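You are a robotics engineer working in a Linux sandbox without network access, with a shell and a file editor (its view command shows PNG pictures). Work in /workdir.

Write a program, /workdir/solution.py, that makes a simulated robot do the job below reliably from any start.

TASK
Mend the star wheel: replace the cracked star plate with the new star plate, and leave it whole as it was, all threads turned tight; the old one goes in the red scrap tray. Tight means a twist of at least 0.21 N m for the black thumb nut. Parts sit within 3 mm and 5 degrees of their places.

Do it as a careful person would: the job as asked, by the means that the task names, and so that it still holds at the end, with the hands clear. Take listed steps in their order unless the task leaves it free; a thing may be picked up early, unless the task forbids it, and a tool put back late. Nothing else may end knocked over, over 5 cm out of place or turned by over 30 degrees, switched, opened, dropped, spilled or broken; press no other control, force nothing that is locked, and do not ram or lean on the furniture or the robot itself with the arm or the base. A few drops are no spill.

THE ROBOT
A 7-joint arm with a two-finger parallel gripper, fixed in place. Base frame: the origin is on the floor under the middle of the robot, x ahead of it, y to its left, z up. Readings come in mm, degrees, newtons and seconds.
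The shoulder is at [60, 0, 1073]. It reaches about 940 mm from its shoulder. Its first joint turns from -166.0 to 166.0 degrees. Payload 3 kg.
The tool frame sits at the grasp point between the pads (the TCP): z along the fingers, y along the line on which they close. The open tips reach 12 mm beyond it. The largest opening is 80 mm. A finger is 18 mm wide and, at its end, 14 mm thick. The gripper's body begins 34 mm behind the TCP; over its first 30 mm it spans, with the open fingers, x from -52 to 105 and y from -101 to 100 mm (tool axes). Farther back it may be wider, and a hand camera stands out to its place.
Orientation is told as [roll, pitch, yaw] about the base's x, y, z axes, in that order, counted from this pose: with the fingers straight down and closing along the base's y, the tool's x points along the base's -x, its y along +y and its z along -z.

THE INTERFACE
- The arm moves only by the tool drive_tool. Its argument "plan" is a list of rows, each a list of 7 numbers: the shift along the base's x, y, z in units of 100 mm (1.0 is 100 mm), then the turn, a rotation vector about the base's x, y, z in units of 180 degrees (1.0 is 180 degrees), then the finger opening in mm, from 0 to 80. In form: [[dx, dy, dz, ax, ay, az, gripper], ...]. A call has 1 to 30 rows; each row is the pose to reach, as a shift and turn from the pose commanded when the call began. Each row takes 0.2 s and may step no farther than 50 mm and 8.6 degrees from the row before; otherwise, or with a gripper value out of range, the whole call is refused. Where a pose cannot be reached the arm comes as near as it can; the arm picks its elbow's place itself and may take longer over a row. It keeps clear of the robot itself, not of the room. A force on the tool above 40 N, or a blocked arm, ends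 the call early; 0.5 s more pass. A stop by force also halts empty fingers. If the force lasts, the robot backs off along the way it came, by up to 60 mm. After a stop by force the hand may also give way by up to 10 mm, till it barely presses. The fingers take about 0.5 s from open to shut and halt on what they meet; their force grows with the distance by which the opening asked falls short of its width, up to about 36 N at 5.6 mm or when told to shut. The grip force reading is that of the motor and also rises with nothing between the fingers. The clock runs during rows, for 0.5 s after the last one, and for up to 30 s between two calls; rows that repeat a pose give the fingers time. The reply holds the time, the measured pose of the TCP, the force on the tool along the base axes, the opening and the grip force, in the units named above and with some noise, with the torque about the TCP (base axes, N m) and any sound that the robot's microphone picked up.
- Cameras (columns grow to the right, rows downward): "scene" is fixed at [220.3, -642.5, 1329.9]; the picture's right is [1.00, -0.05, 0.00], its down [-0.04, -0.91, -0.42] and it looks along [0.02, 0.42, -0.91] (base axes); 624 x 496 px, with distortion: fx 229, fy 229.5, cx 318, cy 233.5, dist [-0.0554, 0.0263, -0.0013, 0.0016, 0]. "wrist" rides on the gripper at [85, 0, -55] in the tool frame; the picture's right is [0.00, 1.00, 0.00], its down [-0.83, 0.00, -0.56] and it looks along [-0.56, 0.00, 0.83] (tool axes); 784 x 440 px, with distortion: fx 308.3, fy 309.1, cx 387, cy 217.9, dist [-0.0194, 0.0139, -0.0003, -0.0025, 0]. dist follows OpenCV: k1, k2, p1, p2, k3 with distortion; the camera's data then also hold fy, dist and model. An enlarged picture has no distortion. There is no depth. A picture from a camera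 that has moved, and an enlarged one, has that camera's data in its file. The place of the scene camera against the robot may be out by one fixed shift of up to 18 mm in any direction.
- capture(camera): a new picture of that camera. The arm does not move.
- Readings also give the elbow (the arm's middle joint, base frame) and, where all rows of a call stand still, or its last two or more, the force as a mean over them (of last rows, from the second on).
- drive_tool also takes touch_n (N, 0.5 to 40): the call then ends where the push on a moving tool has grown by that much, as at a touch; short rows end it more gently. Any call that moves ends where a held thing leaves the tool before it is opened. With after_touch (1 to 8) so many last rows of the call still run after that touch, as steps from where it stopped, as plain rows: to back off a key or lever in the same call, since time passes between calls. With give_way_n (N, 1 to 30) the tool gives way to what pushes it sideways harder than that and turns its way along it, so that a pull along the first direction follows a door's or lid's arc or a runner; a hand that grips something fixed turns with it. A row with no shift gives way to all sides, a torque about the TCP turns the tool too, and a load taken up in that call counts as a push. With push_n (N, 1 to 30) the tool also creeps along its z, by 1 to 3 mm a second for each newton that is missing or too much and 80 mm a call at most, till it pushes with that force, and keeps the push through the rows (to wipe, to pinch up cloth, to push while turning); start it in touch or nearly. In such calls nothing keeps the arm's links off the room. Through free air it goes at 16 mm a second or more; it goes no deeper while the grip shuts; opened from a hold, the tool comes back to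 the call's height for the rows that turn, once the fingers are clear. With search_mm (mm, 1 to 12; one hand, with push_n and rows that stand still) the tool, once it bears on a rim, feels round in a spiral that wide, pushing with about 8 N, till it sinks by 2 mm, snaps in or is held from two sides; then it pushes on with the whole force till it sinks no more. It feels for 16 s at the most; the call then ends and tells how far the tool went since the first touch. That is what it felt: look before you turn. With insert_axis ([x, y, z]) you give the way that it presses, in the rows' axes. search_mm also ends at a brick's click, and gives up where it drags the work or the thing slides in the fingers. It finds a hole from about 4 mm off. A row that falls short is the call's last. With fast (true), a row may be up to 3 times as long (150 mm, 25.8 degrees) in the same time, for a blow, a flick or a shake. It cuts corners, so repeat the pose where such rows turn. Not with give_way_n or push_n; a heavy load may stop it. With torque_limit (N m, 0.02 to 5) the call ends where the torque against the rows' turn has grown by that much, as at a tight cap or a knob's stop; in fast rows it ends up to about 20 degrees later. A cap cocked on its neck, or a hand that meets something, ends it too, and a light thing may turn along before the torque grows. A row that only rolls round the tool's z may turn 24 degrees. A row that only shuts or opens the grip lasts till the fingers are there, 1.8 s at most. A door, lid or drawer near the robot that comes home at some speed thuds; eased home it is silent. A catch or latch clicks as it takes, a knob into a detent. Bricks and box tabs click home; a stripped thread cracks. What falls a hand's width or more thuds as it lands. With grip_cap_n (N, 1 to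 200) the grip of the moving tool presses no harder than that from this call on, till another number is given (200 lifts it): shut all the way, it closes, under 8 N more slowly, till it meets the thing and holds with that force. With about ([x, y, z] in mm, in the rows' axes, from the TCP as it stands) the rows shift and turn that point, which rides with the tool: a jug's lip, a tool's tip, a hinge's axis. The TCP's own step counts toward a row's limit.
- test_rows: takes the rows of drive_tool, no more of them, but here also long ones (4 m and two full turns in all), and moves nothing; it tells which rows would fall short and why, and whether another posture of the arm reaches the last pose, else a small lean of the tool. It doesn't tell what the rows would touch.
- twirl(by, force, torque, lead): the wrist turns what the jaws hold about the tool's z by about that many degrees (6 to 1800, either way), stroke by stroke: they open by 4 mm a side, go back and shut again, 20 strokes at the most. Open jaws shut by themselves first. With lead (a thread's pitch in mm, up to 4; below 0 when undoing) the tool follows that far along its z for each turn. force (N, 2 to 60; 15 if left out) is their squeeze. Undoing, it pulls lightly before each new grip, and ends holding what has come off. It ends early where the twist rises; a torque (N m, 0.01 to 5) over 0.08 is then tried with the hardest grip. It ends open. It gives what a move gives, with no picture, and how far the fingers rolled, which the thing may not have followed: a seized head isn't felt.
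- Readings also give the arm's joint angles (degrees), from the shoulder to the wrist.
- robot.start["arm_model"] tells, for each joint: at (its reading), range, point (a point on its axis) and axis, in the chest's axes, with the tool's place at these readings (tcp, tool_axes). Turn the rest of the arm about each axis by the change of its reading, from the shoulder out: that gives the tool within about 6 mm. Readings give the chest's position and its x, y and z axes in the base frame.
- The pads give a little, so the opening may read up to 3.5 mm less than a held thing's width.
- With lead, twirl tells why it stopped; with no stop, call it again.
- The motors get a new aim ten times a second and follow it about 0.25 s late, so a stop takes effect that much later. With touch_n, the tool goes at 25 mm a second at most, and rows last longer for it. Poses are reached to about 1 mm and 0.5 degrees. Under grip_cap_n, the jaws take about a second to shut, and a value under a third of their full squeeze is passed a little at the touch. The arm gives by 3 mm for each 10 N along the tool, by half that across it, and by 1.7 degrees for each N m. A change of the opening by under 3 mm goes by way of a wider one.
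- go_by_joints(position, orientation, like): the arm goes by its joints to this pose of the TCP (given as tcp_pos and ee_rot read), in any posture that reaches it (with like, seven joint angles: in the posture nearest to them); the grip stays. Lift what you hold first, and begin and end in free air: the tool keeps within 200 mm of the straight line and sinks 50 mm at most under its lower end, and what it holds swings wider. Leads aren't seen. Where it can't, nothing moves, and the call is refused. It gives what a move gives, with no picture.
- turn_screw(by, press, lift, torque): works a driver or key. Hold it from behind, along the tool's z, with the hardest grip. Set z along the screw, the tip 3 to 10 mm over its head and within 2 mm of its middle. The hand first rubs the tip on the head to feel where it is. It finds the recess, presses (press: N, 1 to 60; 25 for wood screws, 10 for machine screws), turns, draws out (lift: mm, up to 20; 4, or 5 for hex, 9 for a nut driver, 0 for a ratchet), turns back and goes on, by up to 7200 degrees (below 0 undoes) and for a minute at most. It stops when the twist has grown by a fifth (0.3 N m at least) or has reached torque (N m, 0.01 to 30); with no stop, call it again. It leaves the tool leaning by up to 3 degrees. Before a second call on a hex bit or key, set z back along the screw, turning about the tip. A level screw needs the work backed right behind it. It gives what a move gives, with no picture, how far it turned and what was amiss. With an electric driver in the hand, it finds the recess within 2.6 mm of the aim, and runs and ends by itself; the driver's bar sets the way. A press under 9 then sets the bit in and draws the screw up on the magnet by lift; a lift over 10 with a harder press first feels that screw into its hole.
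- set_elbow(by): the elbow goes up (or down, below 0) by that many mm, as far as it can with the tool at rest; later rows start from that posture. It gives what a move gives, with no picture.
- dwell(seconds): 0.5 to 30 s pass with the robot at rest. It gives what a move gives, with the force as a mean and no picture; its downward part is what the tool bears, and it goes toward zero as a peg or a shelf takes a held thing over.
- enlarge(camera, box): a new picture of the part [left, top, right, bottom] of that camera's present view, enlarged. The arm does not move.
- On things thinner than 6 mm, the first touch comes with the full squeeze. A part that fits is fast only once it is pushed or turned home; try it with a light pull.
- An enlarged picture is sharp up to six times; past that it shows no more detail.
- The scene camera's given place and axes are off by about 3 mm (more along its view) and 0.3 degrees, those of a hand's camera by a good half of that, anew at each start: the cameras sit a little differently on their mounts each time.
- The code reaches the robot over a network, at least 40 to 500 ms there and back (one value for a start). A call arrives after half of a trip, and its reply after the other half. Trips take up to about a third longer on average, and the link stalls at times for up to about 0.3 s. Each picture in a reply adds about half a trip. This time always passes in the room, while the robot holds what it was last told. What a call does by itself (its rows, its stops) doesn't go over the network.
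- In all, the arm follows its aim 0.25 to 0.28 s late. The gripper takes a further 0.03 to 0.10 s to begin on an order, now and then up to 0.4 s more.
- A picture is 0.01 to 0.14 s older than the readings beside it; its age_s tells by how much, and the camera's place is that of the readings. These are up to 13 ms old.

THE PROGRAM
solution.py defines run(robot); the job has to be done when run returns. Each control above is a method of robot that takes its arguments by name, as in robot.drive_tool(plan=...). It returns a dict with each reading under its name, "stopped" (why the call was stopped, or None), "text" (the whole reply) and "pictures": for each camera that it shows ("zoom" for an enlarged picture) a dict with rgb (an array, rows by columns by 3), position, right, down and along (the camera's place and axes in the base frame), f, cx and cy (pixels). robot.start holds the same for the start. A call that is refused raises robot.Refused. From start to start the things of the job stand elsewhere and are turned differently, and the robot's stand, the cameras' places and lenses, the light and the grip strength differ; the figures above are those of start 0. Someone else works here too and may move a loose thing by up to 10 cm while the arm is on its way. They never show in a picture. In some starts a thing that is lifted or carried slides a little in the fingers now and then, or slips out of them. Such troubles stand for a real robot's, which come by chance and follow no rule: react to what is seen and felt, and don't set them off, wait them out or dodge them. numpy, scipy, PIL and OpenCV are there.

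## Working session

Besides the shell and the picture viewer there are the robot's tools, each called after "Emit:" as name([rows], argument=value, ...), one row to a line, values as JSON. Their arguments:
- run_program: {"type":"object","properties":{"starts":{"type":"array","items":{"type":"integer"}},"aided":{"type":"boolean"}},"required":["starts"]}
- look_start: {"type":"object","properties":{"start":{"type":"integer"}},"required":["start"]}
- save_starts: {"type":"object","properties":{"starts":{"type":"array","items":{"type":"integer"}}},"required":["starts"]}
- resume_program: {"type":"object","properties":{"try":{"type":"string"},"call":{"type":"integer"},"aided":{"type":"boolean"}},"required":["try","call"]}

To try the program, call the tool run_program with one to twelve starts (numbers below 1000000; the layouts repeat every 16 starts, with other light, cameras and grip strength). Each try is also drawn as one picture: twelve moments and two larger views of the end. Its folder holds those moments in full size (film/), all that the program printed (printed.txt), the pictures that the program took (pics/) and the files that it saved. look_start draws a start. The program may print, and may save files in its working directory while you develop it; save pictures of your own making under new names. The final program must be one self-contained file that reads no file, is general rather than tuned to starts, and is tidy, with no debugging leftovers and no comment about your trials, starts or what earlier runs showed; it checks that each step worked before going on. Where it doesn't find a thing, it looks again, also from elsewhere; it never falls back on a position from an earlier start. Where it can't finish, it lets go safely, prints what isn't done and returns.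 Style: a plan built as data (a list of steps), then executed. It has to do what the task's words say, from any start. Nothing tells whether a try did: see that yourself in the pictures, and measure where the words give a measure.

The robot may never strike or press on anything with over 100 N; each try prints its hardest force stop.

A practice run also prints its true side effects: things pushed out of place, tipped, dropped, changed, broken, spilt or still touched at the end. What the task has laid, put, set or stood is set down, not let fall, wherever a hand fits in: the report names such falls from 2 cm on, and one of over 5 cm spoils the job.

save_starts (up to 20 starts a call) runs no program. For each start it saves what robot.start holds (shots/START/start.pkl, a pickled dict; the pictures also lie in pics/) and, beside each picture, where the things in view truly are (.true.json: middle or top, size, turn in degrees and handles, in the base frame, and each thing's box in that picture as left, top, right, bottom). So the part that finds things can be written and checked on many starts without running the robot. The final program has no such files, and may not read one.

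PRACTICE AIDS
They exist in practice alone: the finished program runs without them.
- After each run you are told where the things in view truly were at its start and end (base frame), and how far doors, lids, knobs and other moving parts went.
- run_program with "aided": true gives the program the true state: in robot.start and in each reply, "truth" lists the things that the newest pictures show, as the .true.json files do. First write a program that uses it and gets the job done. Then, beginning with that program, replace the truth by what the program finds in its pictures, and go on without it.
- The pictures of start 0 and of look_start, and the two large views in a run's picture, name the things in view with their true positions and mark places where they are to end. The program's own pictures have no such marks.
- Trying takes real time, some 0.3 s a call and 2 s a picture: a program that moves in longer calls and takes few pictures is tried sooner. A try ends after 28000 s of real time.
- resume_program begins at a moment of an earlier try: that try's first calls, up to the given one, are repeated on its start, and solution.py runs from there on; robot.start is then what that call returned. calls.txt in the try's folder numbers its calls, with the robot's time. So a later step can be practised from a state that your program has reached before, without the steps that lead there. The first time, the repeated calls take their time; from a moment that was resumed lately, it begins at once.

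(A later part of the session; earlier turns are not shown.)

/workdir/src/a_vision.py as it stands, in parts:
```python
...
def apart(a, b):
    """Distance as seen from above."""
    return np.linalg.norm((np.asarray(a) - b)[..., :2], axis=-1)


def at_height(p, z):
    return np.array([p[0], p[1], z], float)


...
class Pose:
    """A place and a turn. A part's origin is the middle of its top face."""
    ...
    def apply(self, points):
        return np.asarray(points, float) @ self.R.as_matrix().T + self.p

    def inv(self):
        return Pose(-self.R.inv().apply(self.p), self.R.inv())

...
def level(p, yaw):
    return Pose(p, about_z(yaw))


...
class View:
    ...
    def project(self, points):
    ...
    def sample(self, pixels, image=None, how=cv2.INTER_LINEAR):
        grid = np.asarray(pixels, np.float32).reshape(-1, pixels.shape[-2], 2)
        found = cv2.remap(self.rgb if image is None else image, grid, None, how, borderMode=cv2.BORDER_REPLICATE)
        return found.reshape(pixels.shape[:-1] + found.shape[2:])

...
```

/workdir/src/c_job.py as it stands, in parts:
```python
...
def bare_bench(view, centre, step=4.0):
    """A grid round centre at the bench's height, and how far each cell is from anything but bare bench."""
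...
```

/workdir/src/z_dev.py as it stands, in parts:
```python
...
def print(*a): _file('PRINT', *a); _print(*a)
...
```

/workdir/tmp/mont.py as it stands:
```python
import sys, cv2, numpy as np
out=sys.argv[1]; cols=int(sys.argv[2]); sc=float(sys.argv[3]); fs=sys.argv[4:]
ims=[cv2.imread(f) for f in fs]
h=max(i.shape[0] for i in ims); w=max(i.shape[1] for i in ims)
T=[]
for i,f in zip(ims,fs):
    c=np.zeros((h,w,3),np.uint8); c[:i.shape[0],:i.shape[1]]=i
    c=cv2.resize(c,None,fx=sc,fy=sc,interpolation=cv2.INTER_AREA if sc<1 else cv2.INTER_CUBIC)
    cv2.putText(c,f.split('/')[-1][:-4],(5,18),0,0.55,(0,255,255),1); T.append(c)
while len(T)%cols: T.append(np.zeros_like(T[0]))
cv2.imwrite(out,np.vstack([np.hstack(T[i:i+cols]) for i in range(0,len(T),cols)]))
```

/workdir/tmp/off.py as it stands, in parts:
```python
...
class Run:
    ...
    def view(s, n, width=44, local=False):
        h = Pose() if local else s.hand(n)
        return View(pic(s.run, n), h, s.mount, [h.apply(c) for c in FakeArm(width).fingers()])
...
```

```bash
cd /workdir; grep -n -B6 -A10 -E "40\.|force on|too high|shut to" runs/027_start8/log.txt | cut -c1-260 | head -150; cat runs/027_start8/printed.txt
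```

```text
68-  [178 670s] confirm white plate OK 0.95 [-0.4  0.1  0.7] r[ 0.   0.1 -0.1] off [-0.2  0.   0.5] | true white[0, 0, 0]
69-  [181 676s] hold white plate w 44.0 [67.9  0.5 -2.4] r[-0.   0.1 -0.1]
70-  [184 679s] regard [68.2 -0.1 -2. ] r[-0.   0.3 -0.1] share 0.92/0.92 was [67.9  0.5 -2.4] r[-0.   0.1 -0.1] w 44.0
71-  [186 681s] regard [68.3 -0.1 -2. ] r[-0.1  0.3 -0.1] share 0.89/0.89 was [68.2 -0.1 -2. ] r[-0.   0.3 -0.1] w 44.1
72-  [188 684s] FUMBLE white plateFalse [-153.8  142.   -44.9] r[-0.2 -0.6  0.1]
73-PRINT lay aside white plate: (dropped on purpose)
74:  [195 696s] unwind [8.8, -29.4, 72.7, 157.3, 45.1, 40.9, -3.1] [71.0, -6.7, 3.0, 118.2, 0.3, 68.5, -0.2]
75-  [198 700s] confirm white plate NO 0.11 [-153.   141.3  -45.4] r[ 0.1 -2.3 60.3] off [ 0.9  0.1 -0.1] | true white[-158, 141, -86]
76-  [198 700s] candidates white plate []
77-  [201 703s] candidates white plate ['[-158.3  141.2  -85.2] r[0.1 0.1 3.7]']
78:  [204 710s] confirm white plate OK 0.95 [-159.   140.7  -85.7] r[ 0.1 -0.1  3.8] off [-0.2 -0.8 -0.5] | true white[-158, 141, -86]
79-  [208 714s] confirm white plate OK 0.95 [-158.8  141.1  -85.3] r[0.1 0.  3.8] off [-0.1  0.3  0.4] | true white[-158, 141, -86]
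80-  [211 719s] hold white plate w 44.2 [67.4  0.  -3.6] r[0.4 0.4 0.1]
81-  [214 723s] regard [68.4 -0.1 -3.7] r[ 0.3  0.6 -0. ] share 0.85/0.85 was [67.4  0.  -3.6] r[0.4 0.4 0.1] w 44.2
82-  [216 724s] regard [68.2 -0.1 -3.6] r[ 0.3  0.7 -0. ] share 0.94/0.94 was [68.4 -0.1 -3.7] r[ 0.3  0.6 -0. ] w 44.1
83-  [219 727s] regard [68.3 -0.1 -3.6] r[ 0.3  0.7 -0.1] share 0.91/0.91 was [68.2 -0.1 -3.6] r[ 0.3  0.7 -0. ] w 44.1
84-  [222 732s] drive_tool at [-220.9  141.8  -82.3] r[-0.3 -1.   0.4] F [-0.8, 0.3, -0.2] T [-0.08, 0.12, 0.0] w 44.1  stopped in row 8: TOUCH 
85-  [222 732s] down: dz 0.8 part at [-152.6  142.1  -84.8] r[-0.  -0.3  0.3]
86:  [228 739s] confirm white plate OK 0.92 [-153.9  140.7  -85.6] r[ 0.1 -0.   2.1] off [ 0.1 -1.9  0.4] | true white[-153, 140, -86]
87-  [228 739s] done; cpu 6.0 new[15, 270, -68] spacer[-19, -32, -10] white[-153, 140, -86] nut[-148, -8, -80] nut[-124, -84, -80] nut[-189, -65, -80] cracked[0, 0, -50]
88-== lay_aside spacer 1
89-  [231 742s] berth spacer 1 [-215.   12.  -96.]
90-  [234 747s] confirm spacer 1 OK 0.78 [ 37.2  -0.3 -10. ] r[0. 0. 0.] off [ 0.4 -0.1  0. ] | true spacer[37, 0, -10] spacer[-19, 32, -10] spacer[-19, -32, -10]
91-  [238 750s] confirm spacer 1 OK 0.78 [ 37.2  -0.3 -10. ] r[0. 0. 0.] off [ 0.4 -0.1  0. ] | true spacer[37, 0, -10] spacer[-19, 32, -10] spacer[-19, -32, -10]
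92-  [244 758s] hold spacer 1 w 17.5 [-0.  -0.   7.2] r[0. 0. 0.]
93-  [247 763s] regard [ 0.3 -0.2  7. ] r[0. 0. 0.] share 0.84/0.84 was [-0.  -0.   7.2] r[0. 0. 0.] w 17.5
94-  [249 766s] regard [ 0.2 -0.2  7.1] r[0. 0. 0.] share 0.84/0.84 was [ 0.3 -0.2  7. ] r[0. 0. 0.] w 17.5
95-  [252 768s] regard [ 0.2 -0.2  7.1] r[0. 0. 0.] share 0.78/0.78 was [ 0.2 -0.2  7.1] r[0. 0. 0.] w 17.5
96-  [258 776s] drive_tool at [-215.5   12.1  -63.1] r[-0.4  0.2  0.3] F [0.0, -0.2, 0.0] T [0.03, 0.02, 0.02] w 17.5  stopped in row 9: TOUCH 
--
115-  [304 829s] confirm spacer 3 OK 0.79 [-18.5 -32.2 -10. ] r[0. 0. 0.] off [ 0.1 -0.1  0. ] | true spacer[-19, -32, -10]
116-  [310 836s] hold spacer 3 w 17.4 [-0.4  0.   6.9] r[0. 0. 0.]
117-  [313 841s] regard [-0.2 -0.4  6.9] r[0. 0. 0.] share 0.80/0.80 was [-0.4  0.   6.9] r[0. 0. 0.] w 17.4
118-  [314 842s] FUMBLE spacer 3False [-33.8 -61.2  77.3] r[-0.1 -0.   0.1]
119-  [315 844s] drive_tool at [-33.6 -60.8  70.7] r[-0.1  0.1  0.1] F [0.0, 0.6, 0.0] T [-0.02, -0.02, -0.02] w 36.7   ['heard: thud']
120-PRINT lay aside spacer 3: (dropped on purpose)
121:  [318 848s] unwind [29.9, 7.1, 13.0, 132.5, -2.6, 40.6, -0.3] not needed
122-  [327 855s] examine spacer 3 close [-34. -61.  58.] top share 0.91 [([-34.3, -60.9, -29.8], 0, -45)] | true [([-161.2, -143.8, -75.8], 0), ([-33.7, -60.6, -29.8], 0)]
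123-  [331 862s] confirm spacer 3 OK 0.89 [-34.1 -61.3  -9.8] r[0. 0. 0.] off [ 0.4 -0.2  0. ] | true spacer[-34, -61, -10]
124-  [335 868s] hold spacer 3 w 17.3 [-0.1 -0.   7.3] r[0. 0. 0.]
125-  [338 870s] regard [ 0.5 -0.1 -1.6] r[0. 0. 0.] share 0.44/0.81 was [-0.1 -0.   7.3] r[0. 0. 0.] w 16.9
126-  [340 872s] regard [ 0.2 -0.2 -1.4] r[0. 0. 0.] share 0.79/0.79 was [ 0.5 -0.1 -1.6] r[0. 0. 0.] w 16.9
127-  [343 875s] regard [ 0.5 -0.2 -1.6] r[0. 0. 0.] share 0.81/0.81 was [ 0.2 -0.2 -1.4] r[0. 0. 0.] w 16.9
128-  [349 883s] drive_tool at [-173.4 -211.   -54.3] r[-0.2 -0.2  0.1] F [0.6, -0.3, -0.1] T [-0.03, -0.02, -0.02] w 16.9  stopped in row 8: TOUCH 
129-  [349 883s] down: dz 0.1 part at [-172.9 -211.2  -55.9] r[-0.2 -0.2  0.1]
130-  [355 889s] confirm spacer 3 OK 0.89 [-173.  -211.6  -56. ] r[0.  0.  0.1] off [ 0.2 -0.4  0. ] | true spacer[-216, 12, -56] spacer[-161, -144, -56] spacer[-173, -211, -56]
131-  [355 889s] done; cpu 2.9 new[15, 270, -68] spacer[-216, 12, -56] spacer[-161, -144, -56] spacer[-173, -211, -56] white[-153, 140, -86] nut[-148, -8, -80] nut[-124, -84, -80] nut[-189, -65, -80] cracked[0, 0, -50] tray[-6, -270, -68]
--
190-  [509 1094s] confirm spacer 3 OK 0.86 [-172.8 -211.5  -56. ] r[0. 0. 0.] off [ 0.4 -0.1  0. ] | true spacer[-173, -211, -56]
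191-  [515 1102s] hold spacer 3 w 17.3 [0.3 0.  7.5] r[0. 0. 0.]
192-  [518 1105s] regard [ 0.2 -0.3  7.5] r[0. 0. 0.] share 0.76/0.76 was [0.3 0.  7.5] r[0. 0. 0.] w 17.3
193-  [519 1107s] FUMBLE spacer 3True [-33.4 -61.1  77. ] r[-0.2  0.1  0.3]
194-  [520 1109s] drive_tool at [-33.9 -61.   69.6] r[-0.2  0.1 -0. ] F [-0.3, -0.3, -0.3] T [-0.01, -0.01, 0.0] w 36.3   ['heard: thud']
195-PRINT mount spacer 3: (dropped on purpose)
196:  [525 1118s] unwind [16.6, 7.7, 26.4, 132.8, -5.5, 40.5, 1.9] [41.0, -6.8, 1.9, 118.3, 0.1, 68.5, -0.1]
197-  [534 1125s] examine spacer 3 close [-34. -61.  57.] top share 0.90 [([-34.1, -61.1, -30.2], 0, -45)] | true [([37.1, 0.0, -29.8], 0), ([-18.6, 32.0, -29.8], 0), ([-33.7, -60.6, -29.8], 0)]
198-  [538 1132s] confirm spacer 3 OK 0.88 [-33.7 -61.4 -10.2] r[0. 0. 0.] off [0.5 0.1 0. ] | true spacer[37, 0, -10] spacer[-19, 32, -10] spacer[-34, -61, -10]
199-  [541 1137s] hold spacer 3 w 17.2 [ 0.1 -0.   7.2] r[0. 0. 0.]
200-  [544 1139s] regard [ 0.5 -0.2  7.3] r[0. 0. 0.] share 0.86/0.86 was [ 0.1 -0.   7.2] r[0. 0. 0.] w 17.2
201-  [546 1141s] regard [ 0.6 -0.1  7.3] r[0. 0. 0.] share 0.81/0.81 was [ 0.5 -0.2  7.3] r[0. 0. 0.] w 17.2
202-  [549 1143s] regard [ 1.4 -0.1  6.2] r[0. 0. 0.] share 0.65/0.66 was [ 0.6 -0.1  7.3] r[0. 0. 0.] w 17.2
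203-  [555 1155s] drive_tool at [-19.8 -31.9 -16.5] r[-0.   0.2  0.1] F [0.5, -0.1, -1.0] T [0.0, 0.0, 0.01] w 17.2  stopped in row 9: TOUCH 
204-  [555 1155s] down: dz -0.3 part at [-18.3 -32.1 -10.3] r[-0.   0.2  0.1]
205-  [561 1161s] confirm spacer 3 OK 0.79 [-19.2 -32.2 -10. ] r[0. 0. 0.] off [-0.4 -0.6  0. ] | true spacer[37, 0, -10] spacer[-19, 32, -10] spacer[-19, -32, -10]
206-  [561 1161s] done; cpu 3.0 new[0, -1, -50] spacer[37, 0, -10] spacer[-19, 32, -10] spacer[-19, -32, -10] white[-153, 140, -86] nut[-148, -8, -80] nut[-124, -84, -80] nut[-189, -65, -80] cracked[-3, -270, -82] tray[-6, -270, -68] leaflet[296, 208, 170]
207-== mount white plate
208:  [564 1164s] confirm white plate OK 0.94 [-153.5  140.4  -85.7] r[ 0.1 -0.1  2.1] off [ 0.4  0.1 -0.1] | true white[-153, 140, -86]
209:  [568 1169s] confirm white plate OK 0.94 [-153.6  140.5  -85.5] r[ 0.1 -0.   2.1] off [-0.1  0.   0.2] | true white[-153, 140, -86]
210:  [573 1175s] drive_tool at [-220.   137.6  -83.4] r[-0.1 -0.   2.1] F [-0.4, 0.2, 0.1] T [0.04, 0.01, -0.02] w 57.6  stopped in row 8: the force on the tool passed its limit at 40 N (the readings are from after the stop) 
211:  [574 1176s] drive_tool at [-220.1  137.2  -83.5] r[-0.1 -0.   2.1] F [0.4, -0.9, -1.4] T [0.06, 0.09, -0.01] w 51.7  stopped in row 1: the force on the tool passed its limit at 40 N (the readings are from after the stop) 
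212:PRINT mount white plate: the fingers shut to 51.7 mm
213-  [577 1181s] unwind [55.8, -11.7, 19.0, 160.0, 7.4, 31.4, 20.7] not needed
214-  [580 1183s] confirm white plate OK 0.93 [-152.1  139.7  -85.7] r[ 0.1 -0.1  2.2] off [1.5 0.4 0.1] | true white[-151, 140, -86]
215:  [585 1194s] confirm white plate OK 0.98 [-151.9  140.1  -85.9] r[-0.1  0.   2.2] off [-0.2  0.5 -0.3] | true white[-151, 140, -86]
216-  [591 1202s] hold white plate w 44.3 [67.5  0.5 -2.6] r[ -0.1  -0.4 120. ]
217-  [592 1204s] drive_tool at [-120.9  199.7  -70.6] r[   0.2    0.4 -117.7] F [0.3, -0.3, 0.0] T [0.01, -0.03, -0.03] w 0.0  stopped in row 4: the held thing left the tool 
218-PRINT mount white plate: it slipped out of the fingers
219-  [597 1218s] unwind [36.8, 7.7, 36.8, 138.4, -7.3, 35.5, -208.1] [68.5, -6.8, 5.6, 118.2, 0.5, 68.6, -0.4]
220-  [600 1221s] confirm white plate NO 0.56 [-153.8  138.3  -81.5] r[ 1.4 -5.9  2.7] off [-0.3 -2.3 -8. ] | true white[-153, 138, -86]
221-  [600 1221s] candidates white plate ['[-153.3  138.5  -85.8] r[ 0.1 -0.   2.6]']
222-  [600 1221s] confirm white plate OK 0.94 [-153.3  138.5  -85.8] r[ 0.1 -0.   2.6] off [ 0.  0. -0.] | true white[-153, 138, -86]
223-  [604 1225s] confirm white plate OK 0.95 [-153.1  138.4  -85.4] r[0.1 0.  2.5] off [0.2 0.1 0.4] | true white[-153, 138, -86]
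224-  [610 1233s] hold white plate w 44.2 [67.2  0.4 -2.6] r[0.1 0.  0.1]
225-  [612 1236s] FUMBLE white plateTrue [-153.7  138.5   -3.8] r[0.1 0.1 2.5]
--
227-  [617 1243s] unwind [67.4, -11.2, 6.2, 160.1, 2.4, 31.0, 23.9] not needed
228-  [620 1245s] confirm white plate NO 0.11 [-155.2  138.    -1.7] r[ 2.2 -0.4 63.6] off [-0.5 -1.6  2.2] | true white[-163, 138, -86]
229-  [620 1245s] candidates white plate []
230-  [623 1248s] candidates white plate ['[-163.   138.9  -85.5] r[ 0.1  0.1 -2.1]']
231-  [626 1256s] confirm white plate OK 0.93 [-163.   138.6  -85.6] r[ 0.1 -0.1 -2.1] off [ 0.2 -0.2 -0.2] | true white[-163, 138, -86]
232-  [630 1260s] confirm white plate OK 0.95 [-163.2  138.9  -85.6] r[ 0.1  0.1 -2.1] off [-0.4  0.1  0. ] | true white[-163, 138, -86]
233:  [635 1267s] drive_tool at [-230.4  140.8  -83.4] r[ 0.2 -0.3 -2.2] F [-0.4, 0.2, 0.2] T [-0.02, 0.02, -0.03] w 56.9  stopped in row 8: TOUCH 
234-  [636 1268s] hold white plate w 43.7 [67.4  0.7 -2.5] r[-0.   0.2  0.3]
235-  [639 1272s] regard [68.4 -0.1 -2.6] r[-0.1  0.4 -0.1] share 0.91/0.91 was [67.4  0.7 -2.5] r[-0.   0.2  0.3] w 43.7
236-  [641 1274s] regard [68.3 -0.1 -2.6] r[-0.2  0.4 -0.1] share 0.86/0.86 was [68.4 -0.1 -2.6] r[-0.1  0.4 -0.1] w 43.7
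237-  [646 1279s] regard [68.3 -0.1 -2.6] r[-0.1  0.4 -0.1] share 0.89/0.89 was [68.3 -0.1 -2.6] r[-0.2  0.4 -0.1] w 43.7
238-  [652 1288s] drive_tool at [-68.6  -0.    2.4] r[ 0.2 -0.7  0.4] F [-0.1, -0.1, 0.9] T [-0.05, 0.07, 0.04] w 43.7  stopped in row 10: TOUCH 
239-  [652 1288s] down: dz 0.3 part at [-0.3  0.4  0.6] r[ 0.1 -0.3  0.3]
240-  [658 1294s] confirm white plate OK 0.87 [-0.7  0.3  0.1] r[ 0.1 -0.  -0.5] off [-0.7 -0.2  0.1] | true white[0, 1, 0]
241-  [658 1294s] done; cpu 6.8 new[0, -1, -50] spacer[37, 0, -10] white[0, 1, 0] nut[-148, -8, -80] nut[-124, -84, -80] nut[-189, -65, -80] cracked[-3, -270, -82] tray[-6, -270, -68] leaflet[296, 208, 170]
242-== mount nut 1
243-  [661 1297s] confirm nut 1 OK 0.83 [-148.8   -8.5  -80. ] r[ 0.  0. -0.] off [ 0.1 -0.4  0. ] | true nut[-148, -8, -80] nut[-124, -84, -80] nut[-189, -65, -80]
--
288-  [781 1809s] hold nut 3 w 27.0 [-0.7 -0.   1.4] r[0. 0. 0.]
289-  [784 1812s] regard [-0.8 -0.2  2. ] r[0. 0. 0.] share 0.67/0.68 was [-0.7 -0.   1.4] r[0. 0. 0.] w 27.0
290-  [786 1815s] regard [-0.9 -0.2  2. ] r[0. 0. 0.] share 0.66/0.66 was [-0.8 -0.2  2. ] r[0. 0. 0.] w 27.0
291-  [791 1819s] regard [-0.9 -0.2  2. ] r[0. 0. 0.] share 0.66/0.66 was [-0.9 -0.2  2. ] r[0. 0. 0.] w 27.0
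292-  [794 1823s] drive_tool at [-18.4 -31.9  21.2] r[ 0.   0.1 -0.3] F [-1.4, 0.0, 0.5] T [-0.02, 0.0, -0.03] w 27.0  stopped in row 8: TOUCH 
293-  [794 1823s] down: dz 0.2 part at [-19.3 -32.1  23.2] r[ 0.   0.1 -0.3]
294:  [795 1887s] twirl at [-18.9 -32.1  17.4] r[  -0.1    0.7 -140.6] F [0.3, 0.6, 0.1] T [-0.01, 0.01, 0.01] w 42.3 1040.0  
295-  [796 1949s] twirl at [-17.5 -31.1  15.6] r[   0.1    1.  -141.6] F [0.6, -0.7, -1.4] T [0.01, 0.05, -0.02] w 42.3 900.0  
296-  [797 1971s] twirl at [-18.2 -30.8  15.4] r[ 0.6 -0.6 69.2] F [0.4, 0.7, -0.4] T [0.04, 0.03, 0.01] w 43.0 26.0 the twist at the wrist rose to the torque asked for 
297-  [803 1978s] confirm nut 3 OK 0.77 [-19.2 -32.2  16. ] r[0. 0. 0.] off [-0.4 -0.7  0. ] | true nut[37, 0, 16] nut[-19, 32, 16] nut[-19, -32, 16]
298-  [803 1978s] done; cpu 0.9 new[0, -1, -50] spacer[37, 0, -10] white[0, 1, 0] nut[37, 0, 16] nut[-19, 32, 16] nut[-19, -32, 16] cracked[-3, -270, -82] tray[-6, -270, -68] leaflet[296, 208, 170]
299-== tighten nut 1
300-  [806 1981s] confirm nut 1 OK 0.79 [36.3 -0.1 16. ] r[0. 0. 0.] off [-0.1  0.1  0. ] | true nut[37, 0, 16] nut[-19, 32, 16] nut[-19, -32, 16]
301-  [810 1984s] confirm nut 1 OK 0.82 [36.6 -0.3 16. ] r[0. 0. 0.] off [-0.1 -0.5  0. ] | true nut[37, 0, 16] nut[-19, 32, 16] nut[-19, -32, 16]
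302-  [814 1990s] twist 44.2 0.23
303-  [815 1990s] twist 42.5 0.06
304-  [816 1991s] twist 41.0 0.1
lay aside nut 2: (dropped on purpose)
lay aside white plate: (dropped on purpose)
lay aside spacer 3: (dropped on purpose)
mount new plate: (dropped on purpose)
mount spacer 3: (dropped on purpose)
mount white plate: the fingers shut to 51.7 mm
mount white plate: it slipped out of the fingers
mount white plate: (dropped on purpose)
mount nut 1: (dropped on purpose)
mount nut 2: (dropped on purpose)
nut 1 is tight: 0.34 N m
nut 2 is tight: 0.49 N m
nut 3 is tight: 0.34 N m
The wheel is mended.
```

```bash
cd /workdir; grep -n "passed its limit" runs/*/log.txt | cut -c1-230; echo; grep -h -B1 "hold white plate" runs/02[0-7]*/log.txt | grep drive_tool | cut -c1-200; echo; for f in runs/027*/log.txt runs/026*/log.txt; do echo $f; sed -n 2p $f; done
```

```text
runs/016_start4/log.txt:187:  [421 1325s] twirl at [-21.5  38.5  14.8] r[ -4.6  -1.7 156.3] F [1.1, -5.0, 0.5] T [-0.01, -0.02, -0.06] w 37.3 420.0 the force on the tool passed its limit at 40 N (the readings are from after the st
runs/016_start9/log.txt:104:  [236 832s] drive_tool at [-67.    0.2 -46.9] r[-0.1  0.9 -0. ] F [0.8, 0.0, 0.4] T [-0.06, 0.03, -0.04] w 34.4  stopped in row 1: the force on the tool passed its limit at 40 N (the readings are from 
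runs/023_start13/log.txt:52:  [193 720s] drive_tool at [-220.4  146.4  -83. ] r[0.  0.  0.2] F [-0.4, -1.1, 0.3] T [-0.13, 0.03, -0.04] w 44.0  stopped in row 7: the force on the tool passed its limit at 40 N (the readings are fro
runs/023_start9/log.txt:50:  [168 716s] drive_tool at [41.5 -2.3 12.7] r[ 0.2 -0.1  0.1] F [-0.6, 0.0, 3.6] T [-0.04, 0.0, -0.02] w 44.3  stopped in row 6: the force on the tool passed its limit at 45 N (the readings are from afte
runs/026_start15/log.txt:66:  [172 741s] drive_tool at [-221.6  146.4  -83.4] r[ 0.1 -0.2  0.3] F [-0.8, -0.8, -0.5] T [-0.12, 0.03, -0.01] w 44.1  stopped in row 7: the force on the tool passed its limit at 40 N (the readings are
runs/027_start8/log.txt:210:  [573 1175s] drive_tool at [-220.   137.6  -83.4] r[-0.1 -0.   2.1] F [-0.4, 0.2, 0.1] T [0.04, 0.01, -0.02] w 57.6  stopped in row 8: the force on the tool passed its limit at 40 N (the readings are f
runs/027_start8/log.txt:211:  [574 1176s] drive_tool at [-220.1  137.2  -83.5] r[-0.1 -0.   2.1] F [0.4, -0.9, -1.4] T [0.06, 0.09, -0.01] w 51.7  stopped in row 1: the force on the tool passed its limit at 40 N (the readings are 

  [505 1193s] drive_tool at [-222.1  151.5  -83.4] r[ 0.2 -0.2 -2.3] F [0.2, 0.4, 1.4] T [-0.04, -0.05, 0.02] w 57.3  stopped in row 8: TOUCH 
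  [204 753s] drive_tool at [-156.5   95.9  -73.6] r[-11.9 -17.4  -4.2] F [0.2, -0.2, 0.9] T [0.02, 0.01, 0.0] w 56.8  stopped in row 8: TOUCH 
  [635 1267s] drive_tool at [-230.4  140.8  -83.4] r[ 0.2 -0.3 -2.2] F [-0.4, 0.2, 0.2] T [-0.02, 0.02, -0.03] w 56.9  stopped in row 8: TOUCH 

runs/027_start16/log.txt
  [25 34s] wheel [ 491.4 -562.2  836.1] r[  0.   0. -45.] mount [-83.    0.3  53.4] r[107.6 107.9  33.4] share 0.81
runs/027_start2/log.txt
  [25 42s] wheel [562.2 562.1 835.3] r[ 0.   0.  45.1] mount [-86.6  -1.   56.3] r[107.7 108.   33.4] share 0.86
runs/027_start25/log.txt
  [25 38s] wheel [703.6 279.3 836.1] r[ 0.   0.  45.1] mount [-84.7  -0.6  54.3] r[107.7 107.5  33.1] share 0.87
runs/027_start3/log.txt
  [25 31s] wheel [562.2 562.1 835.5] r[ 0.   0.  44.9] mount [-85.8  -0.2  56.1] r[107.7 107.8  33.4] share 0.85
runs/027_start30/log.txt
  [25 30s] wheel [794.9  50.  836.8] r[ 0.   0.  -0.1] mount [-83.4   1.8  53.6] r[107.6 107.7  33.4] share 0.85
runs/027_start8/log.txt
  [25 29s] wheel [420.8 420.6 835.8] r[ 0.   0.  45.1] mount [-86.5   0.2  55.7] r[107.7 107.7  33.2] share 0.84
runs/026_start1/log.txt
  [25 35s] wheel [562.  562.2 835.9] r[ 0.   0.  44.9] mount [-85.8   0.7  54.5] r[107.9 107.7  33.5] share 0.85
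runs/026_start14/log.txt
  [25 31s] wheel [794.9  49.9 836.1] r[ 0.   0.  -0.1] mount [-83.7  -0.1  53.6] r[107.8 107.7  33.3] share 0.87
runs/026_start15/log.txt
  [25 38s] wheel [420.7 420.7 835.8] r[ 0.   0.  44.9] mount [-83.3   0.4  55. ] r[107.8 107.5  33.3] share 0.83
runs/026_start7/log.txt
  [25 39s] wheel [ 491.2 -562.2  836.8] r[  0.   0. -45.] mount [-86.   -1.6  54.2] r[107.5 107.9  33.6] share 0.84
runs/026_start9/log.txt
  [25 37s] wheel [703.6 279.3 835.8] r[ 0.  0. 45.] mount [-84.9   1.5  56. ] r[108.1 107.6  33.5] share 0.86
```

```bash
cd /workdir; ls runs/027_start3/pics | tail -8; grep -n "" runs/027_start3/calls.txt | sed -n 425,440p | cut -c1-200
```

```text
477_wrist.json
477_wrist.png
483_wrist.json
483_wrist.png
488_wrist.json
488_wrist.png
493_wrist.json
493_wrist.png
425:425 1135.3 s drive_tool
426:426 1136.5 s dwell
427:427 1136.6 s capture
428:428 1138.1 s drive_tool
429:429 1139.2 s dwell
430:430 1139.3 s capture
431:431 1140.9 s drive_tool
432:432 1142.5 s drive_tool
433:433 1143.9 s drive_tool
434:434 1145.6 s go_by_joints
435:435 1147.0 s drive_tool
436:436 1148.1 s dwell
437:437 1148.2 s capture
438:438 1149.7 s drive_tool
439:439 1151.3 s drive_tool
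440:440 1152.3 s drive_tool
```

```bash
cd /workdir; cat tmp/off.py; ls runs/027_start3/pics | tail -20 | tr '\n' ' '; python3 tmp/mont.py tmp/m.png 2 1 runs/027_start3/pics/488_wrist.png runs/027_start3/pics/493_wrist.png
```

```text
"""offline helpers: load pictures of a run"""
import sys, json, glob, numpy as np, cv2, os
from PIL import Image
src = ''.join(open(f'/workdir/src/{n}.py').read() for n in ('a_vision','b_arm','c_job'))
exec(compile(src, 'src', 'exec'), globals())
np.set_printoptions(suppress=True, linewidth=200)
def pic(run, n, cam='wrist'):
    b = f'/workdir/runs/{run}/pics/{n:03d}_{cam}'
    p = json.load(open(b + '.json')); p['rgb'] = np.array(Image.open(b + '.png').convert('RGB')); return p
def nums(run): return sorted(int(os.path.basename(f).split('_')[0]) for f in glob.glob(f'/workdir/runs/{run}/pics/*_wrist.png'))
class FakeArm(Arm):
    def __init__(s, width): s.width = width
NOM = Pose([-85, 0, 55], View.given_pose(dict(position=[0,0,0], right=[0,1,0], down=[0.8233,0,0.5675], along=[0.5675,0,-0.8233])).R)
class Run:
    def __init__(s, run, centre, yaw=None):
        s.run = run; s.n = nums(run)
        g = View.given_pose(pic(run, 0))
        s.nominal = Pose(NOM.p, NOM.R)
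        s.mount = s.nominal
    def hand(s, n): return View.given_pose(pic(s.run, n)) * s.nominal.inv()
    def view(s, n, width=44, local=False):
        h = Pose() if local else s.hand(n)
        return View(pic(s.run, n), h, s.mount, [h.apply(c) for c in FakeArm(width).fingers()])
    def calibrate(s, wheel, ns):
        views = [s.view(n, 80) for n in ns]
        for reaches in ((12, 8, 5, 3), (3, 2, 2)):
            wheel, share, s.mount = fit(views, WHITE_PLATE, wheel, [5, 5, 5, 0, 0, 3], reaches, s.mount)
        s.wheel = wheel; return share
def draw(view, shape, pose, img=None, colour=(0,255,0), z=4):
    if img is None: img = cv2.resize(view.rgb.astype(np.uint8)[..., ::-1], None, fx=z, fy=z, interpolation=cv2.INTER_CUBIC)
    pts, _ = shape.edges(pose.inv().apply(view.pose.p))
    for u, v in view.project(pose.apply(pts)): cv2.circle(img, (int((u+.5)*z), int((v+.5)*z)), 1, colour, -1)
    return img
def crop(img, view, p, half=70, z=4):
    u, v = view.project(np.array([p]))[0]
    pad = cv2.copyMakeBorder(img, *[half*z*2]*4, cv2.BORDER_CONSTANT)
    u = int(np.clip(u,-half,img.shape[1]/z+half)*z) + half*z*2; v = int(np.clip(v,-half,img.shape[0]/z+half)*z) + half*z*2
    return pad[v-half*z:v+half*z, u-half*z:u+half*z]
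def hs(p): return f"{p.p.round(1)} r{p.R.as_rotvec(degrees=True).round(1)}"
448_wrist.json 448_wrist.png 450_wrist.json 450_wrist.png 453_wrist.json 453_wrist.png 462_wrist.json 462_wrist.png 465_wrist.json 465_wrist.png 472_wrist.json 472_wrist.png 477_wrist.json 477_wrist.png 483_wrist.json 483_wrist.png 488_wrist.json 488_wrist.png 493_wrist.json 493_wrist.png 
```

View /workdir/runs/027_start3/pics/488_wrist.png

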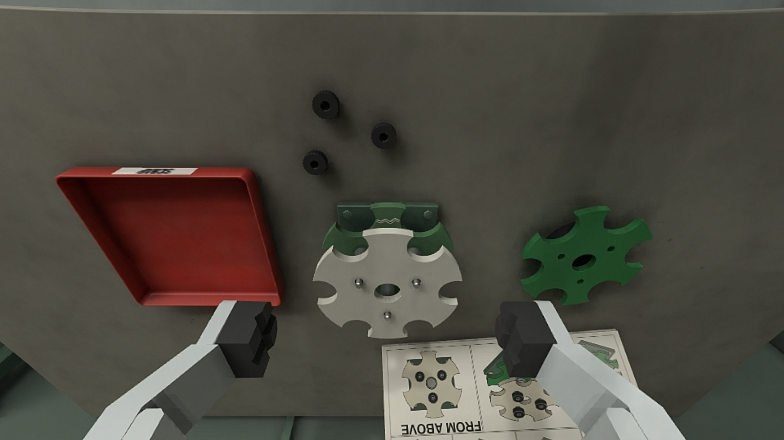

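```bash
cd /workdir; cat > tmp/q1.py <<'E'
exec(open('/workdir/tmp/off.py').read())
r = Run('027_start3', None)
r.mount = Pose([-85.8,-0.2,56.1], Rot.from_rotvec([107.7,107.8,33.4], degrees=True))
wheel = level([562.2,562.1,835.5], 44.9)
out=[]
for n in (r.n[9], r.n[10], 488):
    v = r.view(n, 80 if n<100 else 44)
    grid, free = bare_bench(v, at_height(wheel.p, 835.5-96))
    w = wheel.inv().apply(grid)
    m = (w[...,0]<-60)&(apart(grid, wheel.p)>150)
    i = np.unravel_index((free*m).argmax(), free.shape)
    print(n, free[i], w[i])
    img = np.hstack([v.sample(v.project(grid))[...,::-1], cv2.cvtColor(np.clip(free*2+50*(free>0),0,255).astype(np.uint8), cv2.COLOR_GRAY2BGR)]).astype(np.uint8)
    out.append(cv2.resize(img, None, fx=2, fy=2))
cv2.imwrite('/workdir/tmp/m.png', np.vstack(out))
E
python3 tmp/q1.py
```

```text
37 47.987595 [-121.4592755   -93.55022392  -96.        ]
41 70.36279 [-93.58971619 144.08665803 -96.        ]
488 87.96278 [-141.63834834  124.20377723  -96.        ]
```

View /workdir/tmp/m.png

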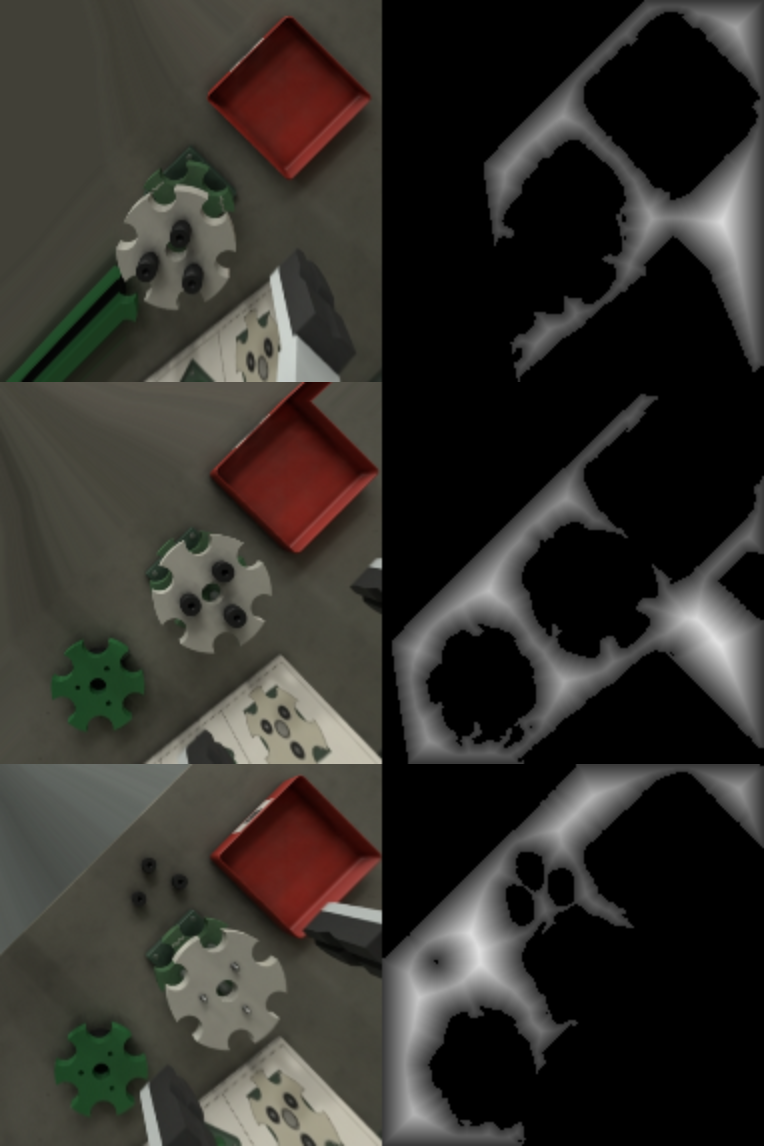

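```bash
cd /workdir; for f in runs/0[12]*/log.txt; do grep -H -B12 "slipped out" $f | grep -E "hold |left the tool|slipped" | cut -c1-210; done | head -120
```

```text
runs/016_start11/log.txt-  [148 676s] hold white plate w 48.4 [  0.  -37.1  -3.6] r[-0.1 -0.3  0. ]
runs/016_start11/log.txt-  [152 682s] drive_tool at [-148.7  184.4   72.5] r[-0.  -0.2 -0. ] F [-0.5, 0.0, 0.2] T [0.0, 0.02, 0.04] w 0.0  stopped in row 7: the held thing left the tool 
runs/016_start11/log.txt:PRINT lay_aside white plate: it slipped out of the fingers
runs/016_start3/log.txt-  [129 635s] hold white plate w 48.3 [ -0.2 -37.5  -3.8] r[-0.1  0.1 -0.4]
runs/016_start3/log.txt-  [136 646s] drive_tool at [-153.7  150.4  -40.8] r[-1.6 -0.3 -1. ] F [-0.1, 0.4, -0.4] T [-0.03, -0.01, -0.02] w 0.1  stopped in row 6: the held thing left the tool 
runs/016_start3/log.txt:PRINT lay_aside white plate: it slipped out of the fingers
runs/016_start8/log.txt-  [251 800s] hold cracked plate w 34.5 [66.2  0.  -2.5] r[ 0.2 -0.2 -0.2]
runs/016_start8/log.txt-  [281 839s] hold new plate w 34.1 [65.7  0.1 -2.4] r[ 0.2 -0.2  0.1]
runs/016_start8/log.txt:PRINT mount new plate: it slipped out of the fingers
runs/017_start15/log.txt-  [149 254s] hold new plate w 34.1 [66.8  0.7 -2.8] r[-0.3 -0.1  0. ]
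runs/017_start15/log.txt-  [173 296s] hold new plate w 34.2 [67.5  0.1 -3.4] r[-0.3  0.   0.3]
runs/017_start15/log.txt-  [175 301s] drive_tool at [-115.3  132.2   71.2] r[-15.3  -8.4   7. ] F [0.8, -0.1, -0.3] T [0.02, 0.01, 0.01] w 0.1  stopped in row 7: the held thing left the tool 
runs/017_start15/log.txt:PRINT drop -10 55 0: it slipped out of the fingers
runs/020_start3/log.txt-  [330 867s] hold new plate w 34.1 [67.3 -0.6 -2.1] r[-0.   0.2  0.1]
runs/020_start3/log.txt-  [356 901s] hold new plate w 34.2 [67.   0.5 -2.4] r[ 0.  -0.   0.2]
runs/020_start3/log.txt-  [358 905s] drive_tool at [-48.1 255.2  63.6] r[ 0.  -0.2 12. ] F [0.6, 0.3, 0.2] T [0.04, -0.05, 0.01] w 0.0  stopped in row 7: the held thing left the tool 
runs/020_start3/log.txt:PRINT mount new plate: it slipped out of the fingers
runs/023_start8/log.txt-  [240 750s] hold spacer 2 w 17.2 [0.  0.  7.4] r[0. 0. 0.]
runs/023_start8/log.txt-  [274 787s] hold spacer 3 w 17.4 [-0.1 -0.   7.2] r[0. 0. 0.]
runs/023_start8/log.txt-  [275 791s] drive_tool at [-18.9 -32.7  41. ] r[ 0.   0.  -0.3] F [-0.3, 0.0, 0.1] T [0.02, -0.03, 0.04] w 0.2  stopped in row 17: the held thing left the tool 
runs/023_start8/log.txt:PRINT fall spacer 3: it slipped out of the fingers
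runs/024_start0/log.txt-  [433 1198s] hold nut 3 w 27.4 [-0.   0.   1.5] r[0. 0. 0.]
runs/024_start0/log.txt-  [461 1237s] hold nut 3 w 27.3 [ 0.5 -0.   1.6] r[0. 0. 0.]
runs/024_start0/log.txt-  [471 1248s] drive_tool at [-157.5 -138.5  -43.3] r[0.1 0.2 0.1] F [-0.2, 0.3, 0.1] T [-0.05, -0.03, 0.0] w 0.0  stopped in row 6: the held thing left the tool ['heard: thud']
runs/024_start0/log.txt:PRINT lay aside nut 3: it slipped out of the fingers
runs/027_start25/log.txt-  [402 1095s] hold new plate w 34.0 [66.6 -0.  -2.6] r[ 0.1 -0.1  0.1]
runs/027_start25/log.txt-  [404 1099s] drive_tool at [-49.8 256.6  64.9] r[-0.   0.1 11.9] F [0.3, 0.6, -0.5] T [0.0, 0.0, -0.03] w 0.0  stopped in row 7: the held thing left the tool 
runs/027_start25/log.txt:PRINT mount new plate: it slipped out of the fingers
runs/027_start8/log.txt-  [591 1202s] hold white plate w 44.3 [67.5  0.5 -2.6] r[ -0.1  -0.4 120. ]
runs/027_start8/log.txt-  [592 1204s] drive_tool at [-120.9  199.7  -70.6] r[   0.2    0.4 -117.7] F [0.3, -0.3, 0.0] T [0.01, -0.03, -0.03] w 0.0  stopped in row 4: the held thing left the tool 
runs/027_start8/log.txt:PRINT mount white plate: it slipped out of the fingers
```

```bash
cd /workdir; grep -H -o -E "new\[[-0-9, ]+\]|tray\[[-0-9, ]+\]" runs/0[12]*/log.txt | python3 -c "
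import sys,re,collections
d=collections.defaultdict(set)
for l in sys.stdin:
    f,s=l.strip().split(':',1); v=eval(s[s.index('['):]); n=s[:s.index('[')]
    ref={'new':(15,270),'tray':(-5,-270)}[n]
    if abs(v[0]-ref[0])+abs(v[1]-ref[1])>15 and abs(v[0])+abs(v[1])>10: d[f].add((n,round(v[0],-1),round(v[1],-1),v[2]))
for f in d: print(f,sorted(d[f])[:6])
"; grep -l "slipped" runs/021*/printed.txt; cat runs/021*/printed.txt | sort | uniq -c | sort -rn | grep -v "is tight" | head -30
```

```text
runs/017_start12/log.txt [('new', -150, 80, -79), ('new', -50, 140, -79), ('new', -20, -170, -57), ('new', -10, 170, -73), ('new', 10, 150, -33)]
runs/017_start15/log.txt [('new', -150, 80, -86), ('new', -150, 100, -86), ('new', -120, -80, -37), ('new', -120, 110, -86), ('new', -50, 140, -60), ('new', -30, -150, -62)]
runs/017_start7/log.txt [('new', -150, 100, -86), ('new', -140, 90, -86), ('new', -120, -80, -37), ('new', -50, 150, -80), ('new', -30, -160, -58), ('new', 0, 140, -33)]
runs/020_start7/log.txt [('new', 20, 160, -76)]
runs/027_start16/log.txt [('new', 20, 160, -76)]
runs/027_start30/log.txt [('new', 20, 140, -82)]
runs/021_start1602/printed.txt
runs/021_start1606/printed.txt
      6 The wheel is mended.
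      5 lay aside spacer 2: the hand did not get to its place
      5 lay aside spacer 2: it is no longer there
      2 lay aside spacer 2: it slipped out of the fingers
      2 Not done: lay aside spacer 2; lay aside spacer 3; scrap cracked plate; mount new plate; mount spacer 1; mount spacer 2; mount spacer 3; mount white plate; mount nut 1; mount nut 2; mount nut 3; tighten nut 1; tighten nut 2; tighten nut 3; stand clear
      1 mount spacer 3: it rests 45.7 mm too high
      1 mount spacer 3: it rests 4.8 mm too high
      1 mount spacer 3: it rests 4.7 mm too high
      1 mount spacer 3: it rests 4.6 mm too high
      1 mount spacer 3: it rests 4.5 mm too high
      1 mount spacer 3: it rests 4.4 mm too high
      1 mount nut 3: the fingers shut to 0.0 mm
      1 mount nut 3: it does not run down
      1 Not done: mount spacer 3; mount white plate; mount nut 1; mount nut 2; mount nut 3; tighten nut 1; tighten nut 2; tighten nut 3; stand clear
```

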